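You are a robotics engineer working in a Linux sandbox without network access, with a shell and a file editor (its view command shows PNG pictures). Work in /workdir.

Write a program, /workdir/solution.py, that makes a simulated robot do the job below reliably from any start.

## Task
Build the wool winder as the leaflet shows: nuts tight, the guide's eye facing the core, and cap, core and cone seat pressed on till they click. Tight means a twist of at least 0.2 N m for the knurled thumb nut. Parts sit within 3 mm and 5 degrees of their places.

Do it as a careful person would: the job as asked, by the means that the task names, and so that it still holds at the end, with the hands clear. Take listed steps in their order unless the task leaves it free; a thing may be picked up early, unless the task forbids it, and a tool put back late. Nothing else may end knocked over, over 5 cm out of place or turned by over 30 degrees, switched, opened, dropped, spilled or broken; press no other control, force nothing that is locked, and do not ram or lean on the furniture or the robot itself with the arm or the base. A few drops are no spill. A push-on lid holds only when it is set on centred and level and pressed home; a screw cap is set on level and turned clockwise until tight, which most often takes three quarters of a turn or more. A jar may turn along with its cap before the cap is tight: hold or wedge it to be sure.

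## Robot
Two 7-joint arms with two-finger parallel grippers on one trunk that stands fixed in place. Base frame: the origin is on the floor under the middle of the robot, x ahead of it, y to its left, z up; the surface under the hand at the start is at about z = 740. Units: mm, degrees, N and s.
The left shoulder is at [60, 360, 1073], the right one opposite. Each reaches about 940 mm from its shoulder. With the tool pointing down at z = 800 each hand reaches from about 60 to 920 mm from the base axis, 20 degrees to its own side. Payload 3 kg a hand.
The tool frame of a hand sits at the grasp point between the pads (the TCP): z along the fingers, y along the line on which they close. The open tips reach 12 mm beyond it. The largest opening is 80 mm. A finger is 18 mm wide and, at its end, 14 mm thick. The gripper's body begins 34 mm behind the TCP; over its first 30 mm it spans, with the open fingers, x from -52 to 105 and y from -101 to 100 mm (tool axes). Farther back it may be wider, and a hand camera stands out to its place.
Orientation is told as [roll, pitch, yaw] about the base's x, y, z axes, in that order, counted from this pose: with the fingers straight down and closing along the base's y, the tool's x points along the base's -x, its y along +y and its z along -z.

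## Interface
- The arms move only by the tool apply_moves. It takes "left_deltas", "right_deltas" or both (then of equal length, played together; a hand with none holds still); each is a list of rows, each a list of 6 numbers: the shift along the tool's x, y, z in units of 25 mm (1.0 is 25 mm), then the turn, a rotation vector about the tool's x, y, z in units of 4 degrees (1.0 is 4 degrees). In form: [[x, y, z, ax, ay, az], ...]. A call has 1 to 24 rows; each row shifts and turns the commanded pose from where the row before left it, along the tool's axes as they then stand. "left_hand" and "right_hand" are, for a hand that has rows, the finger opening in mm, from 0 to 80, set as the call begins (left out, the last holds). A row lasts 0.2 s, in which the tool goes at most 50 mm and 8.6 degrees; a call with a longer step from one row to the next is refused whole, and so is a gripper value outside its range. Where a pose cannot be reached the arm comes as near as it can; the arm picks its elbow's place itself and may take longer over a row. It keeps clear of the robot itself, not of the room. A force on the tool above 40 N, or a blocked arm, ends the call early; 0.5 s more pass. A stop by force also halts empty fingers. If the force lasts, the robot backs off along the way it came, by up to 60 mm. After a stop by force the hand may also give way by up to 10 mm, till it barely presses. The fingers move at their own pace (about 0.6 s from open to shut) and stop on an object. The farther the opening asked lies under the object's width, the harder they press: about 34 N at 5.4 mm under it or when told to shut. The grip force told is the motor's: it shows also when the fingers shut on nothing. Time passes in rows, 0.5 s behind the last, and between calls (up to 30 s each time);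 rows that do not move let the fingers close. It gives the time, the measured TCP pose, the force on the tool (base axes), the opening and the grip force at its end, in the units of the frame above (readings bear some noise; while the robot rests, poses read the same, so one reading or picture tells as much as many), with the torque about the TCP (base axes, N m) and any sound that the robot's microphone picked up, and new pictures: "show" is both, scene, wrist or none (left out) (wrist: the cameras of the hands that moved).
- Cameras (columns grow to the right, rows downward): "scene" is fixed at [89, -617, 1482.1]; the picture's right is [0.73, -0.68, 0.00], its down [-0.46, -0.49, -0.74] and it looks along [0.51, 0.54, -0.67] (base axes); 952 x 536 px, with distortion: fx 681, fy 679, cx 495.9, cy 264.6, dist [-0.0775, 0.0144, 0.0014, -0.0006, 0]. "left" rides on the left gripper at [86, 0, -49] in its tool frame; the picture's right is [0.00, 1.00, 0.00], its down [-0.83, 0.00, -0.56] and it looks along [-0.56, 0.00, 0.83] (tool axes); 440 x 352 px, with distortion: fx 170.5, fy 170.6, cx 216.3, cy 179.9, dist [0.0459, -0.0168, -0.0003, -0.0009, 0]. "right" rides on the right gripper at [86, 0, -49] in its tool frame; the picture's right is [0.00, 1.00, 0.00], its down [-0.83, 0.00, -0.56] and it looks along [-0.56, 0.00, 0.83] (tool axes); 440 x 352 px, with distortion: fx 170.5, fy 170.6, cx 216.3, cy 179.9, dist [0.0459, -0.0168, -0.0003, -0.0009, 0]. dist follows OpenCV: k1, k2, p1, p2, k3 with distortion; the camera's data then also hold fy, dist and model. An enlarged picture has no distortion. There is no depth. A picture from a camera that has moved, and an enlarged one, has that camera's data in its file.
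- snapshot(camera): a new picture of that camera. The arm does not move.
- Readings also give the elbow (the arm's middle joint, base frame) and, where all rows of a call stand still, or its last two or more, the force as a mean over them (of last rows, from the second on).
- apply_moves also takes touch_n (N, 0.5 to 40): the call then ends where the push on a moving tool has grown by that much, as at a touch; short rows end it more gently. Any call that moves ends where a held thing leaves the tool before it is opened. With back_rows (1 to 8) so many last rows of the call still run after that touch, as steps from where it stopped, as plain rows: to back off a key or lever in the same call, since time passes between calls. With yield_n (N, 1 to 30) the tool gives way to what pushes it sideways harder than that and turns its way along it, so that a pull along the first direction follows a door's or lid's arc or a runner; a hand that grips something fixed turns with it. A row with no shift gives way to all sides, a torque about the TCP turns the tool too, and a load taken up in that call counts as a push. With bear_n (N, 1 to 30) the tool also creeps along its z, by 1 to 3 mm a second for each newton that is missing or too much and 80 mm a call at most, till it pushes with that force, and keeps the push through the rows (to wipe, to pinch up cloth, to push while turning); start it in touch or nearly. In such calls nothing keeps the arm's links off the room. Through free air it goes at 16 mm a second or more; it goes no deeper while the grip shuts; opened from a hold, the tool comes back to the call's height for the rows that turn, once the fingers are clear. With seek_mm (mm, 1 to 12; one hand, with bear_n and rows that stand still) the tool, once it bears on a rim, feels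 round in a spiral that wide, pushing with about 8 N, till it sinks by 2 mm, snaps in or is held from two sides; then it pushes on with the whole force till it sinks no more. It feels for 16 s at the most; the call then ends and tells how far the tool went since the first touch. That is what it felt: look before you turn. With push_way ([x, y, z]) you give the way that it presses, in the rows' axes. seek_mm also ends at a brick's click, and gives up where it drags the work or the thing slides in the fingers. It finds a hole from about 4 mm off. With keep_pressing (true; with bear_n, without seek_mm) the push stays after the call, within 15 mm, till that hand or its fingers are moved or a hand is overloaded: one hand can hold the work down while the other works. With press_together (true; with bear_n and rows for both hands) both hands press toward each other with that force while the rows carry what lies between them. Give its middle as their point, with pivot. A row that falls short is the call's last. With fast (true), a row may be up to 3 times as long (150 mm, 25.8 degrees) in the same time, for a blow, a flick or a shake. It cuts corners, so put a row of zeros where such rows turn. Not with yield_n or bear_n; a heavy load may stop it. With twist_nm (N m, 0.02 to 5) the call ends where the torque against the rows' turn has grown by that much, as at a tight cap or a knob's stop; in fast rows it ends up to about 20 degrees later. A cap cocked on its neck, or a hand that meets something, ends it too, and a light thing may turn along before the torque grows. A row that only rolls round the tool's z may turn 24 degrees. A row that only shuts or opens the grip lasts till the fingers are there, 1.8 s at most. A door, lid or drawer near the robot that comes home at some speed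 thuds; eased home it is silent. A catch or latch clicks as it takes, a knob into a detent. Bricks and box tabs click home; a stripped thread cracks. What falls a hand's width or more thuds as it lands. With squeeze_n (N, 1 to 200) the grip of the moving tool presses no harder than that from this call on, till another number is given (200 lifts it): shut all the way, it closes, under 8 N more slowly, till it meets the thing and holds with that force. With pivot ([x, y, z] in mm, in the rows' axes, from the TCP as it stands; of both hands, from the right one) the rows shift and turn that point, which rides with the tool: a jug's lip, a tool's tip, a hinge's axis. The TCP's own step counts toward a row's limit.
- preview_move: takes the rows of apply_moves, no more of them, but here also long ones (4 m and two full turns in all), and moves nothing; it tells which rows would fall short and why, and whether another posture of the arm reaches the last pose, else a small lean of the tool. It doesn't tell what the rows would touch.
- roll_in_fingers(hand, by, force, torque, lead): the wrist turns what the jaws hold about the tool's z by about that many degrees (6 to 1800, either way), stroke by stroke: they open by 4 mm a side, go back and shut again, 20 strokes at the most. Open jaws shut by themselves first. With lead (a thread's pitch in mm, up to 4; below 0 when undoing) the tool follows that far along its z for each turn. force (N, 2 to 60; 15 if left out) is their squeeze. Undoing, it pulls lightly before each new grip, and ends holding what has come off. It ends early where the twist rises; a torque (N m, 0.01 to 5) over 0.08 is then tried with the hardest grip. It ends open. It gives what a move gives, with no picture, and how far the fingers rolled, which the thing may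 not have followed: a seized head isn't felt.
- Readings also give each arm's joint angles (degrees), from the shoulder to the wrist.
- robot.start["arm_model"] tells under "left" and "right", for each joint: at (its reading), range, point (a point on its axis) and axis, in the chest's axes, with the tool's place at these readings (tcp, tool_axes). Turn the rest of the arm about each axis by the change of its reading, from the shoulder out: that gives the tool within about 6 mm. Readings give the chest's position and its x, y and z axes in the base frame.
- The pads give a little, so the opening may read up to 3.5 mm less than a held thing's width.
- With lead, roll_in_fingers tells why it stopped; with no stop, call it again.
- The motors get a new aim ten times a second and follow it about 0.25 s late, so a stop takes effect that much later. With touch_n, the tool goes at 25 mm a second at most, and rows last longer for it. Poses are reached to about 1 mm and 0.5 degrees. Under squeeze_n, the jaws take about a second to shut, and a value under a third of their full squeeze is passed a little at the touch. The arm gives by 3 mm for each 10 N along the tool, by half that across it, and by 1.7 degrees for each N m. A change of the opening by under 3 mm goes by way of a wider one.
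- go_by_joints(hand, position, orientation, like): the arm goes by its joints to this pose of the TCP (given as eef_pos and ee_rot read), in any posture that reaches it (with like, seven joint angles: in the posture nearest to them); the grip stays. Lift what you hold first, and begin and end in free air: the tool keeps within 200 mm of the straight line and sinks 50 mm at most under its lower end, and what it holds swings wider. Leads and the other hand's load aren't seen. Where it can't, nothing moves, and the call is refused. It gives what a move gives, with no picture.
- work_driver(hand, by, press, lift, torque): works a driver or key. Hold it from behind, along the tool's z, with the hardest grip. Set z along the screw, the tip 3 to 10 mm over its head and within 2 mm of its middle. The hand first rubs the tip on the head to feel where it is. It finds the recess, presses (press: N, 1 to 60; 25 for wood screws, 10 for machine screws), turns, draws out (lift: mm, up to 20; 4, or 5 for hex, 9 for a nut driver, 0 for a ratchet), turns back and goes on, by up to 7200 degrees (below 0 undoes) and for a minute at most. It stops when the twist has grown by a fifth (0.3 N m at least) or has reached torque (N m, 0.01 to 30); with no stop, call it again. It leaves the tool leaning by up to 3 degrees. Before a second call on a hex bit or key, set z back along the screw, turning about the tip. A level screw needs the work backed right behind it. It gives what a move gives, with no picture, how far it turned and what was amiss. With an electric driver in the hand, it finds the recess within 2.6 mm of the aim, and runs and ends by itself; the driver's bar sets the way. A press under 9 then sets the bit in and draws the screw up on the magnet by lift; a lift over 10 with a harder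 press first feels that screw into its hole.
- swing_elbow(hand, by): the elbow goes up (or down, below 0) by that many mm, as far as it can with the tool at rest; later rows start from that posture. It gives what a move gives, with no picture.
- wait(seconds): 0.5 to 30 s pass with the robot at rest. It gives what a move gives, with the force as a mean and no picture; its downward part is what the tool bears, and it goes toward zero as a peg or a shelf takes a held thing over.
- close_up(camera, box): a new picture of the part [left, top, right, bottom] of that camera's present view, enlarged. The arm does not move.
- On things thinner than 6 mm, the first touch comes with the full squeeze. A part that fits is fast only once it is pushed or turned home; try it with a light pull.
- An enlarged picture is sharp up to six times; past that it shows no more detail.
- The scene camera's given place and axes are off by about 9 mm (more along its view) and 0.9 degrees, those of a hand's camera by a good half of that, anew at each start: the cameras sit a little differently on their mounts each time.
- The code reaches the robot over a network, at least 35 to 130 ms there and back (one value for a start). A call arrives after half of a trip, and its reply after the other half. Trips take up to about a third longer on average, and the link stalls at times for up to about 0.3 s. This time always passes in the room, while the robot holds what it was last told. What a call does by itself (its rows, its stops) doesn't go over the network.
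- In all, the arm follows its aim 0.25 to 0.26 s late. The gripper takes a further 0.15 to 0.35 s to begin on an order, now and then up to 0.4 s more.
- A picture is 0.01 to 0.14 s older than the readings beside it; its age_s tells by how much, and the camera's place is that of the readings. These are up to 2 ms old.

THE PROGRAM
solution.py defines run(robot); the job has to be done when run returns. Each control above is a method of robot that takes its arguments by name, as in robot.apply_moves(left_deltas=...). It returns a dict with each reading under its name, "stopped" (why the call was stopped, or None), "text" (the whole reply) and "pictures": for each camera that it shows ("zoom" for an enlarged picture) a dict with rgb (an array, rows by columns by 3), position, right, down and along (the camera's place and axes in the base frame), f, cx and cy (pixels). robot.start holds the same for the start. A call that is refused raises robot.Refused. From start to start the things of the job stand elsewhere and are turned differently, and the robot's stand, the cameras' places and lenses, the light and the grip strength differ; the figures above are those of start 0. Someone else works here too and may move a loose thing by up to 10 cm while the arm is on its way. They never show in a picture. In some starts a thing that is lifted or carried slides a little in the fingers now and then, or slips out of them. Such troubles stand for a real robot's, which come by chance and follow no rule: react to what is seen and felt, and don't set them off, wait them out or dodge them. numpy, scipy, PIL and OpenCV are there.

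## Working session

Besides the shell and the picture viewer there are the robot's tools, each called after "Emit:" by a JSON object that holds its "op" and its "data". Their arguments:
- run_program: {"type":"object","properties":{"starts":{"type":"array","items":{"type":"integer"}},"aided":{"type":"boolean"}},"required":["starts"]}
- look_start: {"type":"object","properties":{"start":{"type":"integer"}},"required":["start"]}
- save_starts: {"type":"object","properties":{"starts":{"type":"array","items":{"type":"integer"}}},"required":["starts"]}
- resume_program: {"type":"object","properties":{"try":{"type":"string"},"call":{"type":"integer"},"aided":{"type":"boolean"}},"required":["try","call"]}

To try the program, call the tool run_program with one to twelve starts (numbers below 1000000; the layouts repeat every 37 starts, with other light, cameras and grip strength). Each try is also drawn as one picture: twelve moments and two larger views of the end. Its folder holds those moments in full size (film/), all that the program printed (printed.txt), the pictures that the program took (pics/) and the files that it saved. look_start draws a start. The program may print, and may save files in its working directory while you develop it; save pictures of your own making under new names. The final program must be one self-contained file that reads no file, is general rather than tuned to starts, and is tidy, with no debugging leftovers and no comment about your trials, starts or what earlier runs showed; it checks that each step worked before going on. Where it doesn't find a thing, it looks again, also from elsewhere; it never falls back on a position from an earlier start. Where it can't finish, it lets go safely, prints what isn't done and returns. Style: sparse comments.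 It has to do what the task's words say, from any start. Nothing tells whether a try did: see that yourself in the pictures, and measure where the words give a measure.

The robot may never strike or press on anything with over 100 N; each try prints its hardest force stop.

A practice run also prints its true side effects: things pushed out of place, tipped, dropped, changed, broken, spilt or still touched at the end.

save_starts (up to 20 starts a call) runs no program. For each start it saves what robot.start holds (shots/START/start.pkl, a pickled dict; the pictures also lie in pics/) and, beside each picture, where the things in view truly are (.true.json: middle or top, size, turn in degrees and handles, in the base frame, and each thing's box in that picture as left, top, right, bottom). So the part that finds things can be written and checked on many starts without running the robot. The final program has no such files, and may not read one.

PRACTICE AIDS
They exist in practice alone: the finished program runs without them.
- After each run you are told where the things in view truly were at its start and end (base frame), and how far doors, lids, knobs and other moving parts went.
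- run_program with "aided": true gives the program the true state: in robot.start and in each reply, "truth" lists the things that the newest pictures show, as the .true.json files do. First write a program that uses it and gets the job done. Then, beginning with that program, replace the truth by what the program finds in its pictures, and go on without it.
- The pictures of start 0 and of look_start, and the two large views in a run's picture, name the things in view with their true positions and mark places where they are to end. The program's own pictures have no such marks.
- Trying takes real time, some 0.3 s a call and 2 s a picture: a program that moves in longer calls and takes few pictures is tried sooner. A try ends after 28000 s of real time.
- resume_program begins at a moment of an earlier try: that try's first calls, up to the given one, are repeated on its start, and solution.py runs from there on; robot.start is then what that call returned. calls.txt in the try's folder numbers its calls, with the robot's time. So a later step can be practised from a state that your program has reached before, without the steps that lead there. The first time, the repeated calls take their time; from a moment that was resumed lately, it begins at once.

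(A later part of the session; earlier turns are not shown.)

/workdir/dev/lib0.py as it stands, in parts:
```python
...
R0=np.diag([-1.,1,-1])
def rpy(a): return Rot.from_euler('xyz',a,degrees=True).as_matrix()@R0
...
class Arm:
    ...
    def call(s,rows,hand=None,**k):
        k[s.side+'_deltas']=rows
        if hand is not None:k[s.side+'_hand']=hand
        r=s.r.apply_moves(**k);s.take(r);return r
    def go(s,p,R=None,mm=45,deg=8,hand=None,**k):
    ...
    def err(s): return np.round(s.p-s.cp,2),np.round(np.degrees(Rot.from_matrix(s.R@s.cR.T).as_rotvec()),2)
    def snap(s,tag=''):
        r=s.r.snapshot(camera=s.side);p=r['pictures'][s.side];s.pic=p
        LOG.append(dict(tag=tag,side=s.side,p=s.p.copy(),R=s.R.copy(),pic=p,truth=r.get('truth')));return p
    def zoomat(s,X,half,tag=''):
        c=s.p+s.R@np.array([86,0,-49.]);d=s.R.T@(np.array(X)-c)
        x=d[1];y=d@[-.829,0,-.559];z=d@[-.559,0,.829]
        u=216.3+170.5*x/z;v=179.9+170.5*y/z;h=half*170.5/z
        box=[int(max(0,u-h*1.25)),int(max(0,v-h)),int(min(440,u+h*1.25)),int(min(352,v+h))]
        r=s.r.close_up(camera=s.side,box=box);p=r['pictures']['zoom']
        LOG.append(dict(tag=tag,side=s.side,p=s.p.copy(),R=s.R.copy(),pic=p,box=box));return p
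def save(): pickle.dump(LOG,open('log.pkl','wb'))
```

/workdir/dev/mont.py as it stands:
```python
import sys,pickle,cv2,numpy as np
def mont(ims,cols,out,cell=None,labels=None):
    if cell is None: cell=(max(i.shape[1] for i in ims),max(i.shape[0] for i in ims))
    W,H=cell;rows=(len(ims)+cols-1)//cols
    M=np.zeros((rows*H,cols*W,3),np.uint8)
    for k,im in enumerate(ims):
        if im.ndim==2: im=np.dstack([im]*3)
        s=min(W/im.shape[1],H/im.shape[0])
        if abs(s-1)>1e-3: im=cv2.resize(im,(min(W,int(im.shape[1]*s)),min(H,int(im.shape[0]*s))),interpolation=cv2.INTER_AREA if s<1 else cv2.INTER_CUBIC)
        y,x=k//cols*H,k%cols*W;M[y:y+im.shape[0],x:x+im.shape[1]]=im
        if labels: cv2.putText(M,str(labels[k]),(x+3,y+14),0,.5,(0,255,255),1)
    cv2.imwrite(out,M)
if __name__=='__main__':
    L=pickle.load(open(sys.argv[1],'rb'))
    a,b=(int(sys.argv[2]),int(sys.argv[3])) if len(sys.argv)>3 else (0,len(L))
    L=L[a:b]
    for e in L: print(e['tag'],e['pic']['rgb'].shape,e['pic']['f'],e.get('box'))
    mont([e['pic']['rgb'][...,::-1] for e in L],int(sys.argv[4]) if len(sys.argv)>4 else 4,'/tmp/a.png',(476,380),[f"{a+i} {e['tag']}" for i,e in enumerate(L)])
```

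```bash
cd /workdir; cat dev/lib0.py > solution.py; cat >> solution.py <<'EOF'
def camgo(A,X,yaw,elev,dist):
    # camera looks at X from distance dist; elev = angle of the view from vertical
    R=Rot.from_euler('z',yaw,degrees=True).as_matrix()@rpy([0,34-elev,0])
    al=R@np.array([-.559,0,.829]);c=np.array(X)-al*dist
    r=A.go(c-R@np.array([86,0,-49.]),R,mm=40)
    return r
def run(robot):
    L=Arm(robot,'left');Rr=Arm(robot,'right')
    Rr.go([450,-400,1000])
    L.go([500,300,950])
    for d in ([.3,0,0],[.3,0,0],[.3,0,0],[-.3,0,0],[-.3,0,0],[0,.5,0],[0,.5,0],[0,-.5,0],[0,-.5,0],[0,0,.5],[0,0,-.5],[0,0,0],[0,0,0]):
        r=L.go(L.cp+d);print(d,L.cp,L.p,r['clock'])
    L.snap('open');L.call([[0]*6]*4,hand=0);L.snap('shut');L.zoomat(L.p,25,'shut');L.call([[0]*6]*4,hand=30);L.zoomat(L.p,35,'30');L.call([[0]*6]*4,hand=80)
    for A,views in((L,[(0,34,260),(0,10,260),(-50,34,260),(-90,30,260),(40,34,260),(0,50,280),(-40,15,330)]),(Rr,[(0,34,260),(0,10,260),(50,34,260),(90,30,260),(-30,34,280),(0,50,280)])):
        for yaw,el,d in views:
            r=camgo(A,[660,80 if A is L else 40,760],yaw,el,d);print(A.side,yaw,el,A.err(),A.q,[l for l in r['text'].split('\n') if not l.startswith(('left_','right_','chest','clock'))])
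            A.zoomat([660,150,760],90,'base');print(A.p);A.zoomat([660,-20,760],90,'base')
        A.go([450,400 if A is L else -400,1000],R0)
    r=robot.preview_move(right_deltas=[[-20,0,8,0,0,0]]);print(r)
    save()
EOF
```

```text
(no output)
```

Emit:
{"op": "run_program", "data": {"starts": [2]}}

```text
start 2: the program ran to its end; ended at 60 s after 64 calls; force stops 0; side effects: none; picture: runs/005_start2/film.png
truly, at the start (base frame, mm): large white gear middle [506.0, 175.0, 762.0], turned 125.0 degrees; yellow gear middle [699.0, 319.0, 751.0], turned 84.0 degrees; small orange gear middle [720.0, 602.0, 762.0], turned 77.0 degrees; black spacer middle [556.0, 61.0, 752.0], turned -111.0 degrees; black spacer middle [473.0, 549.0, 752.0], turned -69.0 degrees; gear cover middle [800.0, 417.0, 757.0], turned -76.0 degrees; red crank middle [720.0, -348.0, 764.0], turned 21.0 degrees; black platter middle [612.0, -175.0, 760.0], turned -10.0 degrees; yarn guide middle [828.0, -288.0, 807.0], turned -7.0 degrees; white tension disc middle [639.0, -269.0, 744.0], turned 96.0 degrees; white tension disc middle [792.0, 129.0, 744.0], turned 78.0 degrees; tension spring middle [735.0, -126.0, 749.0], turned 154.0 degrees; black axle cap middle [532.0, -39.0, 748.0], turned -46.0 degrees; teal core middle [817.0, -17.0, 781.0], turned -92.0 degrees; knurled thumb nut middle [606.0, 333.0, 748.0], turned -142.0 degrees; knurled thumb nut middle [767.0, -83.0, 748.0], turned 155.0 degrees
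truly, at the end (base frame, mm): large white gear middle [506.0, 175.0, 762.0], turned 125.0 degrees; yellow gear middle [699.0, 319.0, 751.0], turned 84.0 degrees; small orange gear middle [720.0, 602.0, 762.0], turned 77.0 degrees; black spacer middle [556.0, 61.0, 752.0], turned -111.0 degrees; black spacer middle [473.0, 549.0, 752.0], turned -69.0 degrees; gear cover middle [800.0, 417.0, 757.0], turned -76.0 degrees; red crank middle [720.0, -348.0, 764.0], turned 21.0 degrees; black platter middle [612.0, -175.0, 760.0], turned -10.0 degrees; yarn guide middle [828.0, -288.0, 807.0], turned -7.0 degrees; white tension disc middle [639.0, -269.0, 744.0], turned 96.0 degrees; white tension disc middle [792.0, 129.0, 744.0], turned 78.0 degrees; tension spring middle [735.0, -126.0, 749.0], turned 154.0 degrees; black axle cap middle [532.0, -39.0, 748.0], turned -46.0 degrees; teal core middle [817.0, -17.0, 781.0], turned -92.0 degrees; knurled thumb nut middle [606.0, 333.0, 748.0], turned -142.0 degrees; knurled thumb nut middle [767.0, -83.0, 748.0], turned 155.0 degrees
30 (array([ 0.4 ,  0.22, -0.57]), array([-0.1,  0. , -0.1])) [1.2, 28.1, 23.2, 103.2, -17.9, 53.6, -57.0] ["left joints allow a turn about the tool's z of: [170.0, -190.0]"]
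[660.4 127.8 929.7]
left 40 34 (array([ 0.36,  0.84, -0.44]), array([-0.19,  0.23,  0.1 ])) [24.6, 25.1, 5.6, 106.3, -2.8, 48.8, 71.6] ["left joints allow a turn about the tool's z of: [310.0, -50.0]"]
[614.9  42.7 926.1]
left 0 50 (array([-1.04,  0.5 , -0.99]), array([ 0. ,  0.1, -0.2])) [24.8, 10.8, 5.1, 134.6, -23.3, 22.4, 50.1] ["left joints allow a turn about the tool's z of: [280.0, -70.0]"]
[540.7  80.5 915.6]
left -40 15 (array([-0.78,  0.95, -0.59]), array([-0.21,  0.05, -0.44])) [16.5, 32.4, 12.4, 80.5, -10.4, 86.4, -10.0] ["left joints allow a turn about the tool's z of: [210.0, -140.0]"]
[ 643.9   93.8 1003.8]
right 0 34 (array([-0.56,  0.2 ,  1.86]), array([0., 0., 0.])) [27.9, 30.5, 9.9, 97.5, -6.3, 52.5, 40.3] ["right joints allow a turn about the tool's z of: [90.0, -270.0]"]
[600.1  40.2 928.4]
right 0 10 (array([-4.53, -0.6 , -0.48]), array([ 0. , -1.6,  0.2])) [25.7, 64.6, 11.8, 35.1, 1.1, 100.0, 32.5] ['right hand out of reach, approached as far as the arm can: row 4 (row 4: the arm is stretched; short by 5.0 mm and 2.0 degrees)', "right joints allow a turn about the tool's z of: [90.0, -250.0]"]
[669.   39.4 935.8]
right 50 34 (array([-4.06,  0.26, -1.94]), array([ 0.07, -1.63, -0.01])) [17.4, 29.1, 17.0, 101.9, -11.9, 49.3, -10.0] ["right joints allow a turn about the tool's z of: [140.0, -220.0]"]
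[617.8  -5.2 924.6]
right 90 30 (array([-3.8 , -1.02, -1.67]), array([-0.1 , -1.5 ,  0.21])) [14.1, 36.0, 21.3, 90.5, -19.6, 57.9, -47.6] ["right joints allow a turn about the tool's z of: [180.0, -180.0]"]
[656.2  -8.6 928.6]
right -30 34 (array([-3.93,  0.04, -3.92]), array([-0.24, -1.6 , -0.39])) [36.1, 31.8, 3.9, 93.5, -4.0, 53.8, 72.2] ["right joints allow a turn about the tool's z of: [50.0, -300.0]"]
[595.   75.3 939.2]
right 0 50 (array([-3.54,  0.2 , -3.89]), array([ 0.19, -1.7 ,  0.16])) [39.8, 20.3, 0.9, 120.3, -25.3, 28.0, 61.7] ["right joints allow a turn about the tool's z of: [110.0, -290.0]"]
[538.2  40.2 912.7]
{'stopped': None, 'text': 'right hand would fall short: row 1 (row 1: the arm is stretched; short by 83.0 mm and 0.0 degrees; no clear posture reaches the last pose from here)', 'right hand would fall short': 'row 1 (row 1: the arm is stretched; short by 83.0 mm and 0.0 degrees; no clear posture reaches the last pose from here)', 'pictures': {}}
```

```bash
cd /workdir; head -22 runs/005_start2/printed.txt | cut -c1-200; python3 dev/mont.py runs/005_start2/log.pkl 0 16 >/dev/null; python3 -c "
import pickle,numpy as np
from scipy.spatial.transform import Rotation as Rot
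np.set_printoptions(precision=2,suppress=True)
for e in pickle.load(open('runs/005_start2/log.pkl','rb'))[::3]:
    p=e['pic'];C=np.c_[p['right'],p['down'],p['along']]
    N=np.c_[[0,1,0],[-.829,0,-.559],[-.559,0,.829]]
    print(e['side'],e['R'].T@(p['position']-e['p']),np.degrees(Rot.from_matrix(N.T@e['R'].T@C).as_rotvec()),p['f'],p['cx'],p['cy'],p.get('fy'),e.get('box'))
"
```

```text
[0.3, 0, 0] [500.3 300.  950. ] [501.2 299.8 949.1] 4.7
[0.3, 0, 0] [500.6 300.  950. ] [501.1 299.8 949.1] 5.5
[0.3, 0, 0] [500.9 300.  950. ] [501.1 299.8 949.1] 6.3
[-0.3, 0, 0] [500.6 300.  950. ] [501.1 299.4 950. ] 7.2
[-0.3, 0, 0] [500.3 300.  950. ] [500.  299.8 950.1] 8.0
[0, 0.5, 0] [500.3 300.5 950. ] [500.1 300.8 949.8] 8.8
[0, 0.5, 0] [500.3 301.  950. ] [500.3 301.9 949.8] 9.6
[0, -0.5, 0] [500.3 300.5 950. ] [500.2 300.7 950.1] 10.4
[0, -0.5, 0] [500.3 300.  950. ] [500.2 300.8 950. ] 11.2
[0, 0, 0.5] [500.3 300.  950.5] [500.2 300.7 950.8] 12.0
[0, 0, -0.5] [500.3 300.  950. ] [500.2 300.7 950.8] 12.8
[0, 0, 0] [500.3 300.  950. ] [500.2 300.7 950.8] 13.6
[0, 0, 0] [500.3 300.  950. ] [500.2 300.7 950.8] 14.4
left 0 34 (array([ 0.24, -0.7 ,  0.16]), array([0.2, 0.1, 0.1])) [15.5, 21.0, 12.6, 113.2, -6.3, 46.6, 31.7] ["left joints allow a turn about the tool's z of: [270.0, -90.0]"]
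[600.9  79.3 926.7]
left 0 10 (array([-0.93,  0.4 , -0.98]), array([ 0.09, -0.2 , -0.24])) [13.5, 46.4, 13.1, 67.7, 0.0, 88.6, 24.2] ["left joints allow a turn about the tool's z of: [250.0, -100.0]"]
[672.6  80.4 935.3]
left -50 34 (array([-0.36,  1.04, -0.14]), array([ 0.13, -0.15, -0.2 ])) [4.0, 21.3, 19.6, 113.8, -10.0, 46.3, -21.0] ["left joints allow a turn about the tool's z of: [210.0, -150.0]"]
[621.5 126.5 926.4]
left -90 30 (array([ 0.4 ,  0.22, -0.57]), array([-0.1,  0. , -0.1])) [1.2, 28.1, 23.2, 103.2, -17.9, 53.6, -57.0] ["left joints allow a turn about the tool's z of: [170.0, -190.0]"]
[660.4 127.8 929.7]
left 40 34 (array([ 0.36,  0.84, -0.44]), array([-0.19,  0.23,  0.1 ])) [24.6, 25.1, 5.6, 106.3, -2.8, 48.8, 71.6] ["left joints allow a turn about the tool's z of: [310.0, -50.0]"]
left [ 85.7   0.1 -49.5] [-0.34  0.08 -0.03] 170.5 216.3 179.9 170.6 None
left [ 85.7    0.25 -49.5 ] [-0.33  0.03  0.05] 451.2 220.3 -42.3 None [132, 197, 300, 331]
left [ 85.64   0.18 -49.45] [-0.32  0.09 -0.02] 506.0 90.1 176.4 None [187, 120, 335, 239]
left [ 86.02   0.51 -49.3 ] [-0.26  0.17 -0.08] 597.9 346.4 52.1 None [116, 165, 243, 266]
left [ 86.13   0.02 -49.35] [-0.31 -0.14  0.04] 558.0 119.5 103.8 None [180, 148, 315, 256]
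left [ 85.24   0.07 -49.34] [-0.21  0.14 -0.08] 551.3 413.6 173.3 None [87, 126, 223, 235]
right [ 85.5  -0.3 -48.2] [-0.33  0.08 -0.  ] 509.5 11.7 177.8 None [214, 120, 361, 238]
right [ 86.14  -0.59 -49.18] [-0.34  0.01 -0.05] 510.2 334.6 177.8 None [103, 120, 251, 238]
right [ 86.67   0.28 -48.25] [-0.28 -0.12  0.01] 618.4 220.6 -11.2 None [155, 183, 277, 281]
right [ 85.61  -0.83 -48.87] [-0.28  0.19 -0.07] 578.9 320.7 128.1 None [121, 142, 251, 246]
```

View /tmp/a.png

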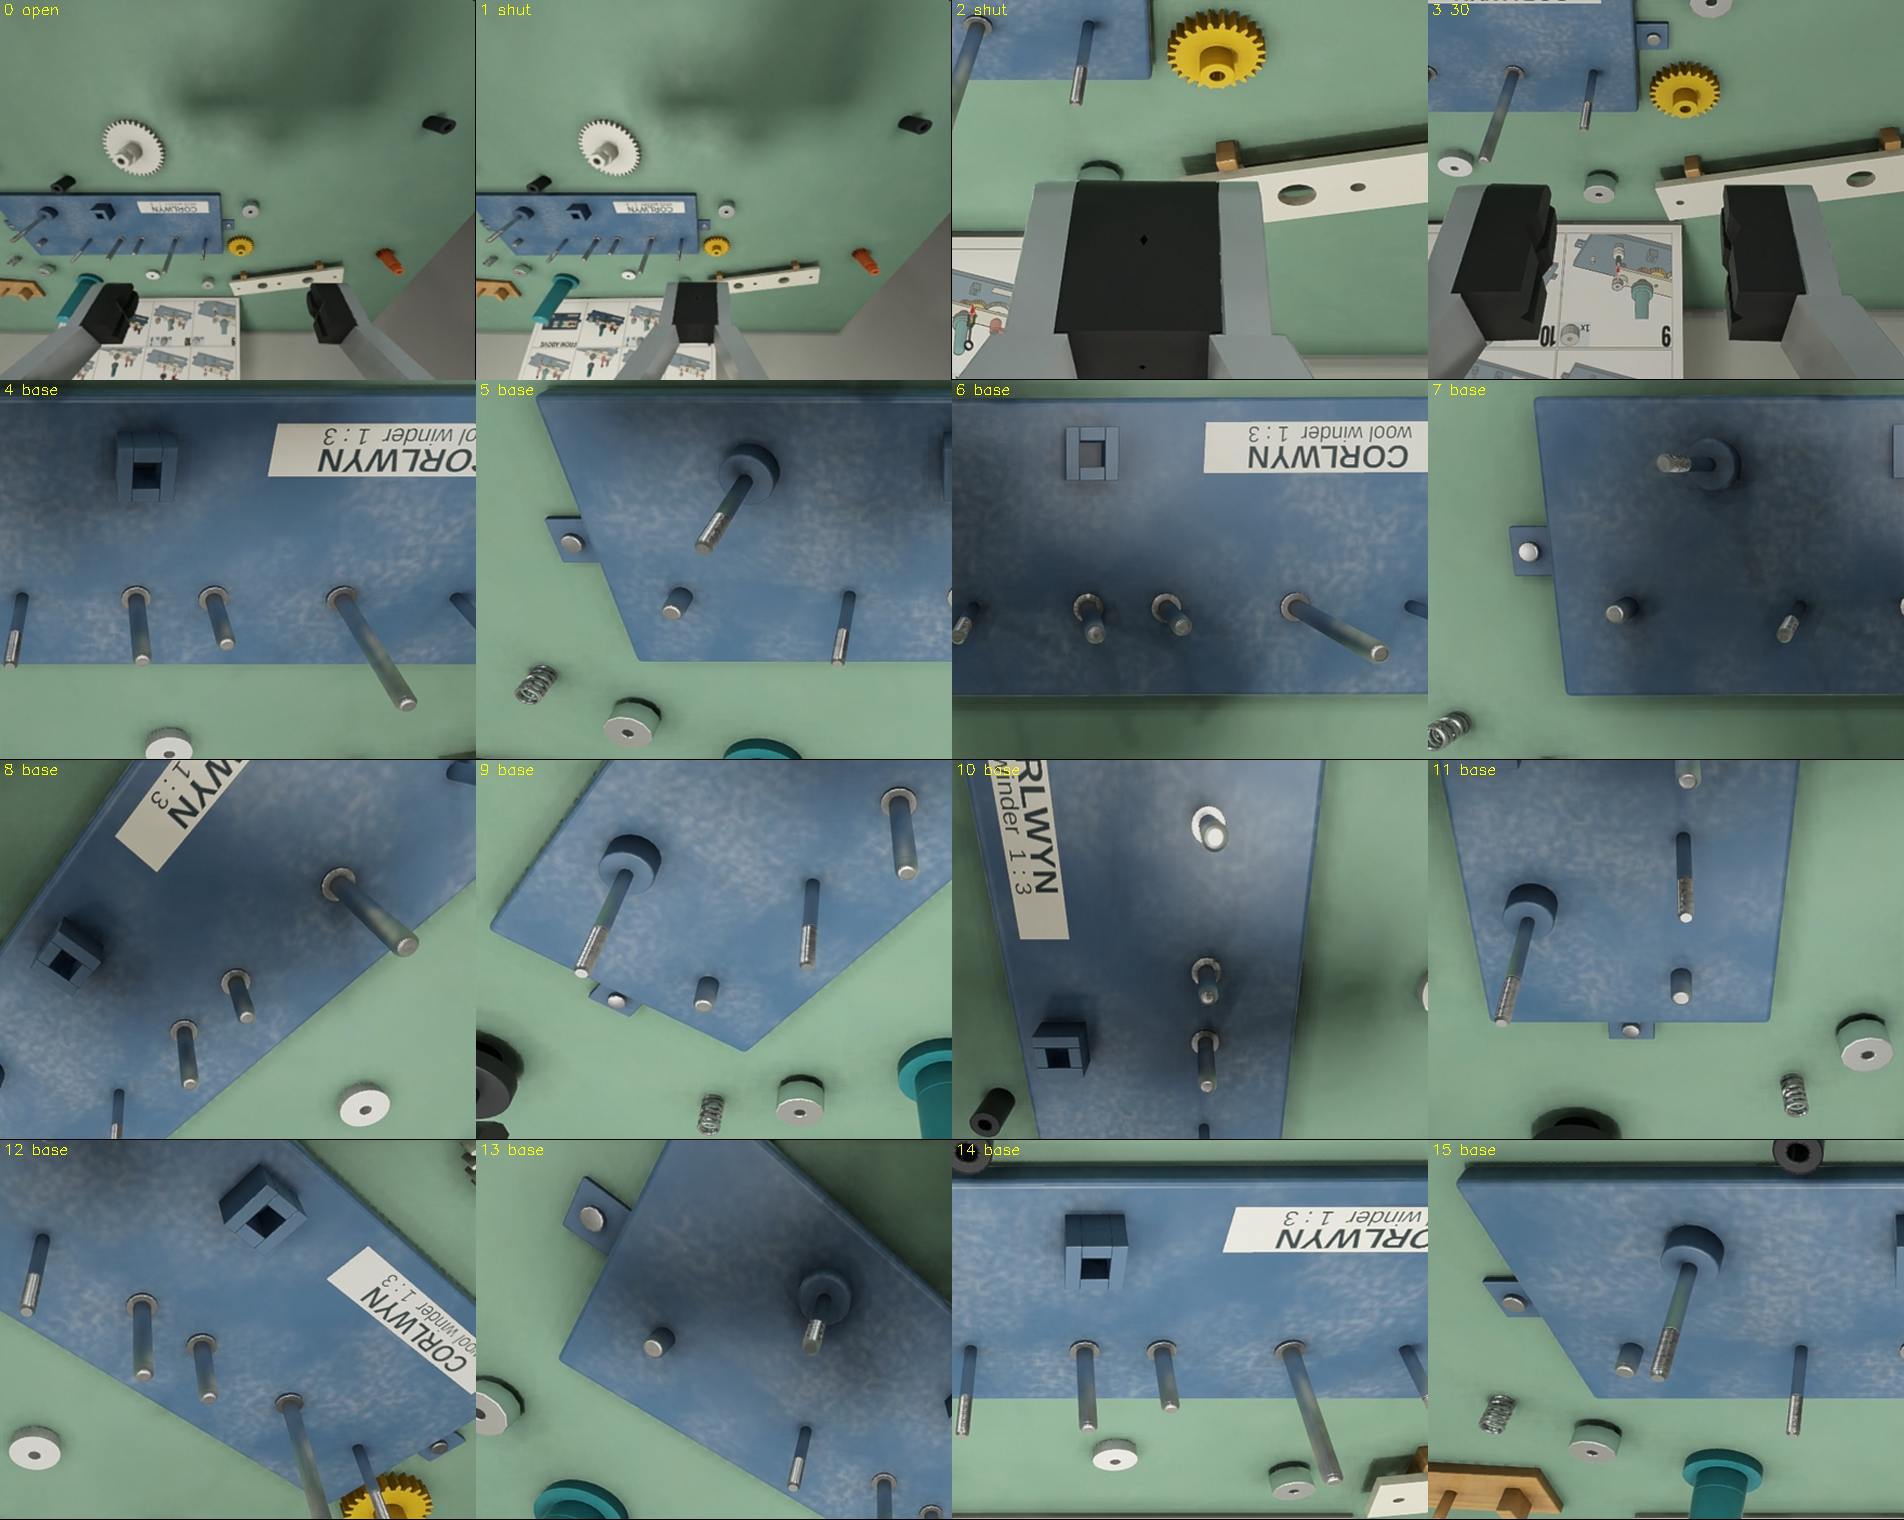

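```bash
cd /workdir; cat > dev/geo.py <<'EOF'
import itertools

import cv2
import numpy as np
from scipy import ndimage
from scipy.spatial import ConvexHull
from scipy.spatial.transform import Rotation

UP = np.array([0.0, 0.0, 1.0])
TOOL_DOWN = np.diag([-1.0, 1.0, -1.0])


# ---------------------------------------------------------------- geometry

def norm(v):
    return float(np.linalg.norm(v))


def unit(v):
    v = np.asarray(v, float)
    return v / np.maximum(np.linalg.norm(v, axis=-1, keepdims=True), 1e-9)


def turn(vector):
    """Rotation matrix of a rotation vector in degrees."""
    return cv2.Rodrigues(np.radians(np.asarray(vector, float)))[0]


def turn_of(R):
    return np.degrees(Rotation.from_matrix(R).as_rotvec())


def rot_z(angle):
    return turn([0, 0, angle])


def wrap(angle, period=360.0):
    return (angle + period / 2) % period - period / 2


def heading(v):
    return float(np.degrees(np.arctan2(v[1], v[0])))


def angle_between(a, b):
    return float(np.degrees(np.arccos(np.clip(unit(a) @ unit(b), -1, 1))))


def swing(a, b):
    """The least rotation that takes direction a to direction b."""
    axis = np.cross(a, b)
    if norm(axis) < 1e-9:
        axis = np.cross(a, [0.6, 0.8, 0.1])
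    return turn(unit(axis) * angle_between(a, b))


class Pose:
    def __init__(self, p=(0, 0, 0), R=None):
        self.p = np.array(p, float)
        self.R = np.eye(3) if R is None else np.array(R, float)

    def __matmul__(self, other):
        return Pose(self(other.p), self.R @ other.R)

    def __call__(self, points):
        return np.asarray(points, float) @ self.R.T + self.p

    @property
    def inv(self):
        return Pose(-self.R.T @ self.p, self.R.T)

    @property
    def axis(self):
        return self.R[:, 2]

    @property
    def yaw(self):
        return heading(self.R[:, 0])

    def shifted(self, d):
        return Pose(self.p + d, self.R)

    def raised(self, dz):
        return self.shifted(UP * dz)

    def turned(self, vector, about=None):
        about = self.p if about is None else about
        Q = turn(vector)
        return Pose(about + Q @ (self.p - about), Q @ self.R)


def polygon(radius, sides, at=(0, 0), phase=0.0):
    a = np.radians(phase) + np.arange(sides) * 2 * np.pi / sides
    return np.c_[at[0] + radius * np.cos(a), at[1] + radius * np.sin(a)]


def rectangle(x0, x1, y0, y1):
    return np.array([[x0, y0], [x1, y0], [x1, y1], [x0, y1]], float)


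def at_height(xy, z):
    return np.c_[xy, np.full(len(xy), float(z))]


class Shape:
    """A body of convex pieces, with the edges that a camera sees on it."""

    def __init__(self):
        self.points, self.tangents, self.cones, self.pieces = [], [], [], []
        self._faces = None

    def line(self, a, b, n=6):
        a, b = np.array(a, float), np.array(b, float)
        self.points.append(a + np.outer((np.arange(n) + 0.5) / n, b - a))
        self.tangents.append(np.tile(unit(b - a), (n, 1)))
        return self

    def outline(self, xy, z, n=6):
        corners = at_height(xy, z)
        for a, b in zip(corners, np.roll(corners, -1, 0)):
            self.line(a, b, n)
        return self

    def ring(self, r, z, at=(0, 0), n=36):
        self.points.append(at_height(polygon(r, n, at), z))
        self.tangents.append(at_height(polygon(1, n, phase=90), 0))
        return self

    def solid(self, xy, z0, z1):
        self.pieces.append(np.r_[at_height(xy, z0), at_height(xy, z1)])
        return self

    def prism(self, xy, z0, z1, n=6, foot=True):
        self.outline(xy, z1, n)
        if foot:
            self.outline(xy, z0, n)
        for x, y in xy:
            self.line((x, y, z0), (x, y, z1), max(2, n // 2))
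        return self.solid(xy, z0, z1)

    def cone(self, r0, z0, r1, z1, at=(0, 0), n=8):
        self.cones.append((r0, z0, r1, z1, at, n))
        self.pieces.append(np.r_[at_height(polygon(r0, 20, at), z0), at_height(polygon(r1, 20, at), z1)])
        return self

    def drum(self, r, z0, z1, at=(0, 0), n=36, foot=True):
        if foot:
            self.ring(r, z0, at, n)
        return self.ring(r, z1, at, n).cone(r, z0, r, z1, at, max(3, n // 5))

    def edges(self, eye):
        points, tangents = list(self.points), list(self.tangents)
        for r0, z0, r1, z1, at, n in self.cones:
            d = eye[:2] - at
            reach = r0 + (r1 - r0) * (eye[2] - z0) / (z1 - z0)
            spread = np.arccos(np.clip(reach / max(norm(d), 1e-6), -1, 1))
            for a in np.arctan2(d[1], d[0]) + np.array([spread, -spread]):
                e = np.array([np.cos(a), np.sin(a)])
                low, high = np.r_[at + r0 * e, z0], np.r_[at + r1 * e, z1]
                points.append(low + np.outer((np.arange(n) + 0.5) / n, high - low))
                tangents.append(np.tile(unit(high - low) * (0 < spread < np.pi), (n, 1)))
        return np.vstack(points), np.vstack(tangents)

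    @property
    def faces(self):
        if self._faces is None:
            self._faces = [np.unique(ConvexHull(p).equations.round(5), axis=0) for p in self.pieces]
        return self._faces

    @property
    def corners(self):
        return np.vstack(self.pieces)

    def hides(self, points, eye, slack=0.25):
        hidden = np.zeros(len(points), bool)
        for face in self.faces:
            near = points @ face[:, :3].T + face[:, 3] + slack
            far = face[:, :3] @ eye + face[:, 3] + slack
            with np.errstate(divide='ignore', invalid='ignore'):
                t = near / (near - far)
            enter = np.where((near > 0) & (far <= 0), t, 0).max(1)
            leave = np.where((near <= 0) & (far > 0), t, 1).min(1)
            hidden |= (enter < leave) & ~((near > 0) & (far > 0)).any(1)
        return hidden

    def distance(self, points):
        """A lower bound of each point's distance from the body."""
        return np.min([(points @ f[:, :3].T + f[:, 3]).max(1) for f in self.faces], 0)


# ---------------------------------------------------------------- pictures

class View:
    """A picture without distortion and the camera that took it."""

    def __init__(self, picture, mount=None):
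        self.rgb = np.ascontiguousarray(picture['rgb'])
        self.f, self.c = picture['f'], np.array([picture['cx'], picture['cy']])
        if np.any(picture.get('dist', 0)):
            K = np.array([[self.f, 0, self.c[0]], [0, picture.get('fy', self.f), self.c[1]], [0, 0, 1]])
            flat = np.array([[self.f, 0, self.c[0]], [0, self.f, self.c[1]], [0, 0, 1]])
            self.rgb = cv2.undistort(self.rgb, K, np.array(picture['dist'], float), None, flat)
        axes = Rotation.from_matrix(np.c_[picture['right'], picture['down'], picture['along']])
        self.given = Pose(picture['position'], axes.as_matrix())
        self.size = np.array(self.rgb.shape[1::-1])
        self.blockers = []
        self.soft = cv2.GaussianBlur(np.sqrt(self.rgb.astype(np.float32) + 12), (0, 0), 0.9)
        self.set_mount(np.zeros(7) if mount is None else mount)

    def set_mount(self, mount):
        self.pose = self.given @ Pose(mount[:3], turn(mount[3:6]))
        self.focal = self.f * (1 + mount[6] / 100)

    def project(self, points):
        q = (np.asarray(points, float) - self.pose.p) @ self.pose.R
        return self.c + self.focal * q[..., :2] / np.maximum(q[..., 2:], 1.0)

    def rays(self, pixels):
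        d = (np.asarray(pixels, float) - self.c) / self.focal
        return np.concatenate([d, np.ones_like(d[..., :1])], -1) @ self.pose.R.T

    def on_level(self, pixels, z):
        d = self.rays(pixels)
        return self.pose.p + d * (z - self.pose.p[2]) / np.minimum(d[..., 2:], -1e-3)

    def scale(self, point):
        """Pixels per mm at a point."""
        return self.focal / max((point - self.pose.p) @ self.pose.axis, 1.0)

    def inside(self, pixels, border=2):
        return ((pixels >= border) & (pixels <= self.size - 1 - border)).all(-1)

    def silhouette(self, shape, pose):
        mask = np.zeros(self.size[::-1], np.uint8)
        for piece in shape.pieces:
            pixels = np.clip(self.project(pose(piece)), -2e4, 2e4)
            cv2.fillConvexPoly(mask, cv2.convexHull((pixels * 16).astype(np.int32)), 1, shift=4)
        return mask > 0


class Edges:
    """The edge strength of a picture across the edges that a shape should show in it."""

    STEP = 0.5

    def __init__(self, view, shape, pose, reach):
        eye = pose.inv(view.pose.p)
        points, tangents = shape.edges(eye)
        world = pose(points)
        pixels = view.project(world)
        along = view.project(world + tangents @ pose.R.T * 0.1) - pixels
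        self.scale = view.scale(world.mean(0))
        keep = view.inside(pixels, 3) & (np.linalg.norm(along, axis=1) > 0.025 * self.scale)
        keep[keep] = ~shape.hides(points[keep], eye)
        self.whole = int(keep.sum())
        for other, place in view.blockers:
            keep[keep] = ~other.hides(place.inv(world[keep]), place.inv(view.pose.p), -0.6)
        self.view, self.index, self.pixels = view, np.flatnonzero(keep), pixels[keep]
        self.normals = unit(along[keep][:, ::-1] * [1, -1])
        self.half = int(max(reach * self.scale, 3) / self.STEP) + 2
        self.strength = np.zeros((len(self.index), 2 * self.half + 1), np.float32)
        self.offsets = np.arange(-self.half, self.half + 1) * self.STEP
        if len(self.index):
            self.strength = self.sample()

    def sample(self):
        steps = np.arange(-self.half - 1, self.half + 2) * self.STEP
        grid = self.pixels[:, None] + steps[None, :, None] * self.normals[:, None]
        side = self.normals[:, None, ::-1] * [1, -1]
        profile = sum(cv2.remap(self.view.soft, (grid + k * side).astype(np.float32), None, cv2.INTER_CUBIC,
                                borderMode=cv2.BORDER_REPLICATE) for k in (-2, -0.7, 0.7, 2)) / 4
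        return np.linalg.norm(profile[:, 2:] - profile[:, :-2], axis=2)

    def shift(self, shape, pose):
        points = shape.edges(pose.inv(self.view.pose.p))[0][self.index]
        return ((self.view.project(pose(points)) - self.pixels) * self.normals).sum(1)

    def peaks(self, around, spread):
        """For each point the offset of the best edge near an offset, and its weight."""
        s = self.strength
        ridge = np.zeros_like(s)
        ridge[:, 1:-1] = s[:, 1:-1] * ((s[:, 1:-1] >= s[:, :-2]) & (s[:, 1:-1] > s[:, 2:]))
        merit = np.sqrt(ridge) * np.exp(-0.5 * ((self.offsets - around[:, None]) / spread) ** 2)
        k = np.clip(merit.argmax(1), 1, s.shape[1] - 2)
        i = np.arange(len(k))
        a, b, c = s[i, k - 1], s[i, k], s[i, k + 1]
        offset = self.offsets[k] + self.STEP * np.clip((c - a) / np.maximum(2 * (2 * b - a - c), 1e-6), -1, 1)
        return offset, b ** 2 / (b ** 2 + 0.3 ** 2) * (ridge[i, k] > 0)
EOF
cat > dev/ba.py <<'EOF'
import sys,pickle;sys.path.insert(0,'/workdir/dev')
from geo import *
from mont import mont
np.set_printoptions(precision=2,suppress=True,linewidth=170)
def bundle(D,free,items,sched=(3,2,1.5,1,.7,.5,.5),prior=None,verbose=True):
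    """D: dict of scalars. items: list of (view, fn(D)->(shape,pose), mountkey)"""
    def mount(D,k): return np.array([D.get(f'{k}{i}',0.) for i in range(7)])
    D0=dict(D)
    def ev(D,E):
        cache={};out=[]
        for (v,fn,k),e in zip(items,E):
            v.set_mount(mount(D,k))
            if fn not in cache: cache[fn]=fn(D)
            out.append(e.shift(*cache[fn]))
        return np.concatenate(out)
    for reach in sched:
        E=[];cache={}
        for v,fn,k in items:
            v.set_mount(mount(D,k))
            if fn not in cache: cache[fn]=fn(D)
            E.append(Edges(v,*cache[fn],reach*2))
        J=np.array([(ev({**D,n:D[n]+.02},E))/.02 for n in free]).T
        sc=np.concatenate([np.full(len(e.index),e.scale) for e in E]);cuts=np.cumsum([len(e.index) for e in E])[:-1]
        d=np.zeros(len(free))
        pw=np.array([1/(prior or {}).get(n,30.)**2 for n in free]);x0=np.array([D[n]-D0[n] for n in free])
        for it in range(6):
            cur=np.split(J@d,cuts)
            pk=[e.peaks(c,max(reach*e.scale,1.2)) for e,c in zip(E,cur)]
            o=np.concatenate([p[0] for p in pk]);w0=np.concatenate([p[1] for p in pk])
            r=o-J@d;w=w0/(1+(r/np.maximum(reach*sc*.5,.6))**2)**2
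            H=J.T@(J*w[:,None])+np.diag(pw)
            d=np.linalg.solve(H,J.T@(w*o)-pw*x0)
        for n,x in zip(free,d):D[n]+=x
        if verbose:print(reach,'n',len(r),'wrms px',np.sqrt((w*r*r).sum()/w.sum()).round(3),'inl',(w.sum()/w0.sum()).round(2))
    ev(D,E)
    return D,dict(zip(free,np.sqrt(np.diag(np.linalg.inv(H)))))
def draw(v,shape,pose,z=1,col=(0,0,255)):
    im=cv2.resize(v.rgb[...,::-1],None,fx=z,fy=z,interpolation=cv2.INTER_CUBIC)
    e=Edges(v,shape,pose,1)
    for p in e.pixels: cv2.circle(im,tuple((((p+.5)*z-.5)*8).astype(int)),8,col,-1,cv2.LINE_AA,3)
    return im
def show(D,S=None): print(' '.join(f'{k}={v:.2f}'+(f'±{S[k]:.2f}' if S and k in S and S[k]>.1 else '') for k,v in D.items()))
EOF
python3 - <<'EOF'
import sys;sys.path.insert(0,'/workdir/dev')
from ba import *
import json
j=json.load(open('/workdir/runs/003_start2/pics/005_zoom.json'));j['rgb']=cv2.imread('/workdir/runs/003_start2/pics/005_zoom.png')[...,::-1]
v=View(j)
pts=dict(s1=(140,211),A=(264,209),B=(400,204),C=(482,202),s2=(604,198),peg=(783,196),ten=(690,341),sock=(489,357),c1=(77,123),c2=(850,101),c3=(872,402),l1=(371,342),l2=(371,390))
W={k:v.on_level(p,748) for k,p in pts.items()}
u=unit(W['peg']-W['s1']);vv=np.cross(UP,u)
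print(heading(u),W['A'])
for k,p in W.items():print(k,round((p-W['A'])@u,1),round((p-W['A'])@vv,1))
EOF
```

```text
-89.829579013539 [652.95 186.72 748.  ]
s1 -55.3 0.4
A 0.0 0.0
B 60.7 0.8
C 97.3 0.9
s2 151.9 1.4
peg 231.8 0.4
ten 186.7 -64.9
sock 97.7 -69.9
c1 -83.1 42.0
c2 264.6 43.9
c3 265.2 -94.2
l1 45.9 -61.9
l2 45.3 -83.5
```

```bash
cd /workdir; cat > dev/fit_base.py <<'EOF'
from ba import *
L=[e for e in pickle.load(open('/workdir/runs/005_start2/log.pkl','rb')) if e['tag']=='base']
D=dict(x=653,y=186,yaw=-90,z=740,top=10,u0=-82,u1=262,v0=-94,v1=42,l0=-60,l1=45,lv0=-83,lv1=-62,s1=-55,B=60.3,C=96.6,s2=151,peg=230,tu=185,tv=-66,ku=96.6,kv=-70,kw=11.5,ki=5.5,kh=25,
  hs=58,hA=82,hB=42,hC=50,hp=24,ht=75,rs=3,ra=4,rp=5,rb=11.5,hb=20,rw=6.5,hw=11,rt=2.3,rat=3,rpt=4)
for s in('left','right'):
    for i in range(7):D[f'{s}{i}']=0.
def base(D,posts=True):
    g=D;S=Shape();t=g['top']
    S.outline(rectangle(g['u0'],g['u1'],g['v0'],g['v1']),t-.5,60).solid(rectangle(g['u0'],g['u1'],g['v0'],g['v1']),0,t-.5)
    S.outline(rectangle(g['l0'],g['l1'],g['lv0'],g['lv1']),t,20)
    if posts:
        for u,v,r,h,rt in((g['s1'],0,g['rs'],g['hs'],g['rt']),(0,0,g['ra'],g['hA'],g['rat']),(g['B'],0,g['ra'],g['hB'],g['rat']),(g['C'],0,g['ra'],g['hC'],g['rat']),(g['s2'],0,g['rs'],g['hs'],g['rt']),(g['peg'],0,g['rp'],g['hp'],g['rpt']),(g['tu'],g['tv'],g['rs'],g['ht'],g['rt'])):
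            S.cone(r,t,r,h-1.5,(u,v),12).ring(rt,h,(u,v),14)
        for u in(0,g['B'],g['C']):S.ring(g['rw'],g['hw'],(u,0),20)
        S.drum(g['rb'],t,g['hb'],(g['tu'],g['tv']))
        k=g['kw'];S.prism(rectangle(-k,k,-k,k)+[g['ku'],g['kv']],t,g['kh']);k=g['ki'];S.outline(rectangle(-k,k,-k,k)+[g['ku'],g['kv']],g['kh'])
    return S,Pose([g['x'],g['y'],g['z']],rot_z(g['yaw']))
if __name__=='__main__':
    V=[(View(e['pic']),e['side']) for e in L]
    f0=lambda D:base(D,False)
    cam=[f'{s}{i}' for s in('left','right') for i in range(6)]
    pr={f'{s}{i}':(5 if i<3 else .6) for s in('left','right') for i in range(7)}
    D,S=bundle(D,cam+['x','y','yaw','top','u1','v0','l0','l1','lv0','lv1'],[(v,f0,s) for v,s in V],(6,4,3,2,1,.5,.5),pr);show(D,S)
    pickle.dump(D,open('/tmp/D.pkl','wb'))
    mont([draw(v,*base(D),2) for v,s in V[:12:2]],3,'/tmp/a.png',(640,512))
EOF
cd dev; time python3 fit_base.py
```

```text
6 n 2665 wrms px 2.987 inl 0.54
4 n 3020 wrms px 1.679 inl 0.63
3 n 3022 wrms px 1.293 inl 0.64
2 n 3026 wrms px 0.921 inl 0.62
1 n 3008 wrms px 0.533 inl 0.55
0.5 n 3007 wrms px 0.346 inl 0.42
0.5 n 3006 wrms px 0.335 inl 0.43
x=651.11±0.26 y=178.36±0.63 yaw=-91.14 z=740.00 top=10.65±0.20 u0=-82.00 u1=245.77±1.04 v0=-73.54±0.38 v1=42.00 l0=-58.67±0.34 l1=40.64±0.49 lv0=-66.56±0.37 lv1=-54.05±0.33 s1=-55.00 B=60.30 C=96.60 s2=151.00 peg=230.00 tu=185.00 tv=-66.00 ku=96.60 kv=-70.00 kw=11.50 ki=5.50 kh=25.00 hs=58.00 hA=82.00 hB=42.00 hC=50.00 hp=24.00 ht=75.00 rs=3.00 ra=4.00 rp=5.00 rb=11.50 hb=20.00 rw=6.50 hw=11.00 rt=2.30 rat=3.00 rpt=4.00 left0=2.27±0.39 left1=-0.71±0.38 left2=13.30±0.83 left3=0.75 left4=-0.22 left5=1.61 left6=0.00 right0=-0.45±0.54 right1=5.96±0.41 right2=8.86±0.95 right3=0.62 right4=-0.58±0.10 right5=1.49 right6=0.00
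real	0m3.426s
user	0m4.395s
sys	0m0.287s
```

View /tmp/a.png

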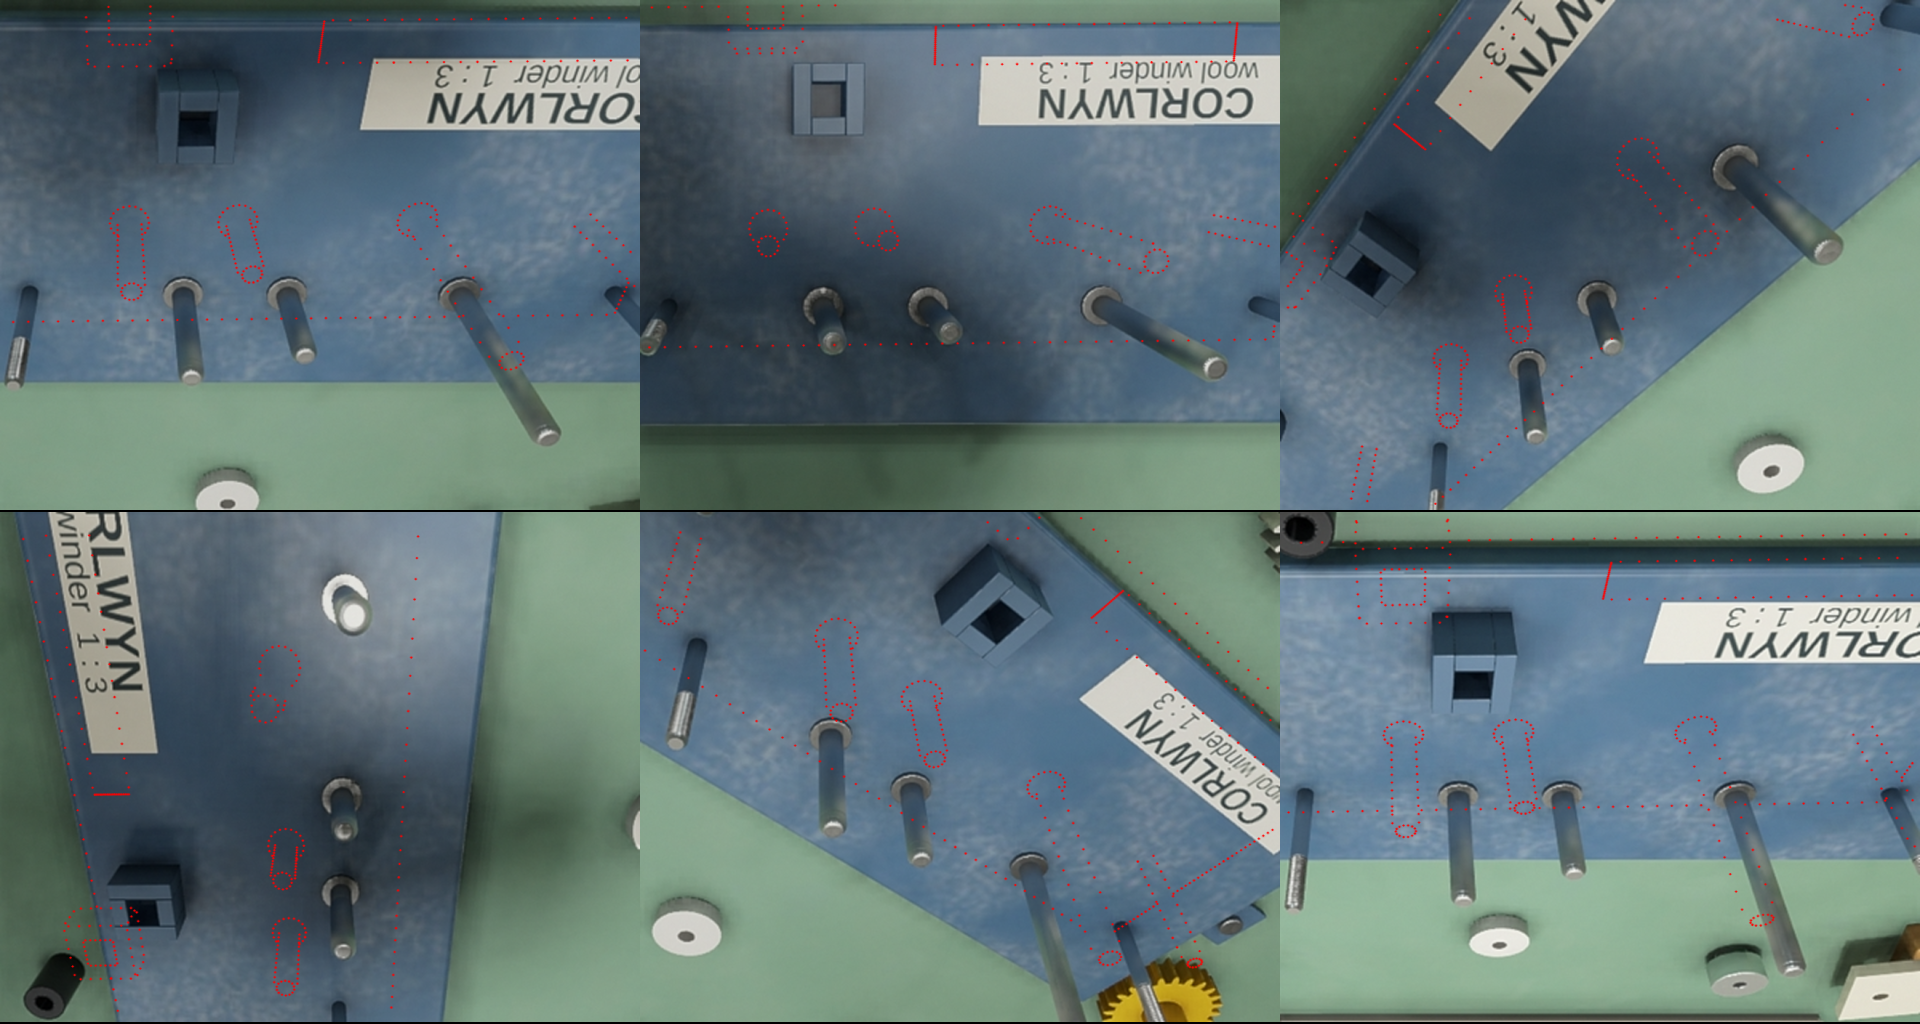

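```bash
cd /workdir/dev; cat > /tmp/t.py <<'EOF'
from fit_base import *
V=[(View(e['pic']),e['side']) for e in L]
v=V[0][0];k=440/640
A=v.on_level(np.array([460,293])*k,751);print(A)
D['x'],D['y']=A[:2]
f0=lambda D:base(D,False)
cam=[f'{s}{i}' for s in('left','right') for i in range(6)]
pr={f'{s}{i}':(5 if i<3 else .6) for s in('left','right') for i in range(7)}
D,S=bundle(D,cam+['x','y','yaw'],[(v,f0,s) for v,s in V],(6,4,3,2),pr)
D,S=bundle(D,cam+['x','y','yaw','top','u1','v0','l0','l1','lv0','lv1'],[(v,f0,s) for v,s in V],(2,1.5,1,.5,.5),pr);show(D,S)
pickle.dump(D,open('/tmp/D.pkl','wb'))
mont([draw(v,*base(D),2) for v,s in [V[i] for i in (0,1,4,5,6,7)]],3,'/tmp/a.png',(640,512))
EOF
PYTHONPATH=. python3 /tmp/t.py
```

```text
Traceback (most recent call last):
  File "/tmp/t.py", line 1, in <module>
    from fit_base import *
  File "/workdir/dev/fit_base.py", line 1, in <module>
    from ba import *
  File "/workdir/dev/ba.py", line 2, in <module>
    from geo import *
  File "/workdir/dev/geo.py", line 3, in <module>
    import cv2
ModuleNotFoundError: No module named 'cv2'
```

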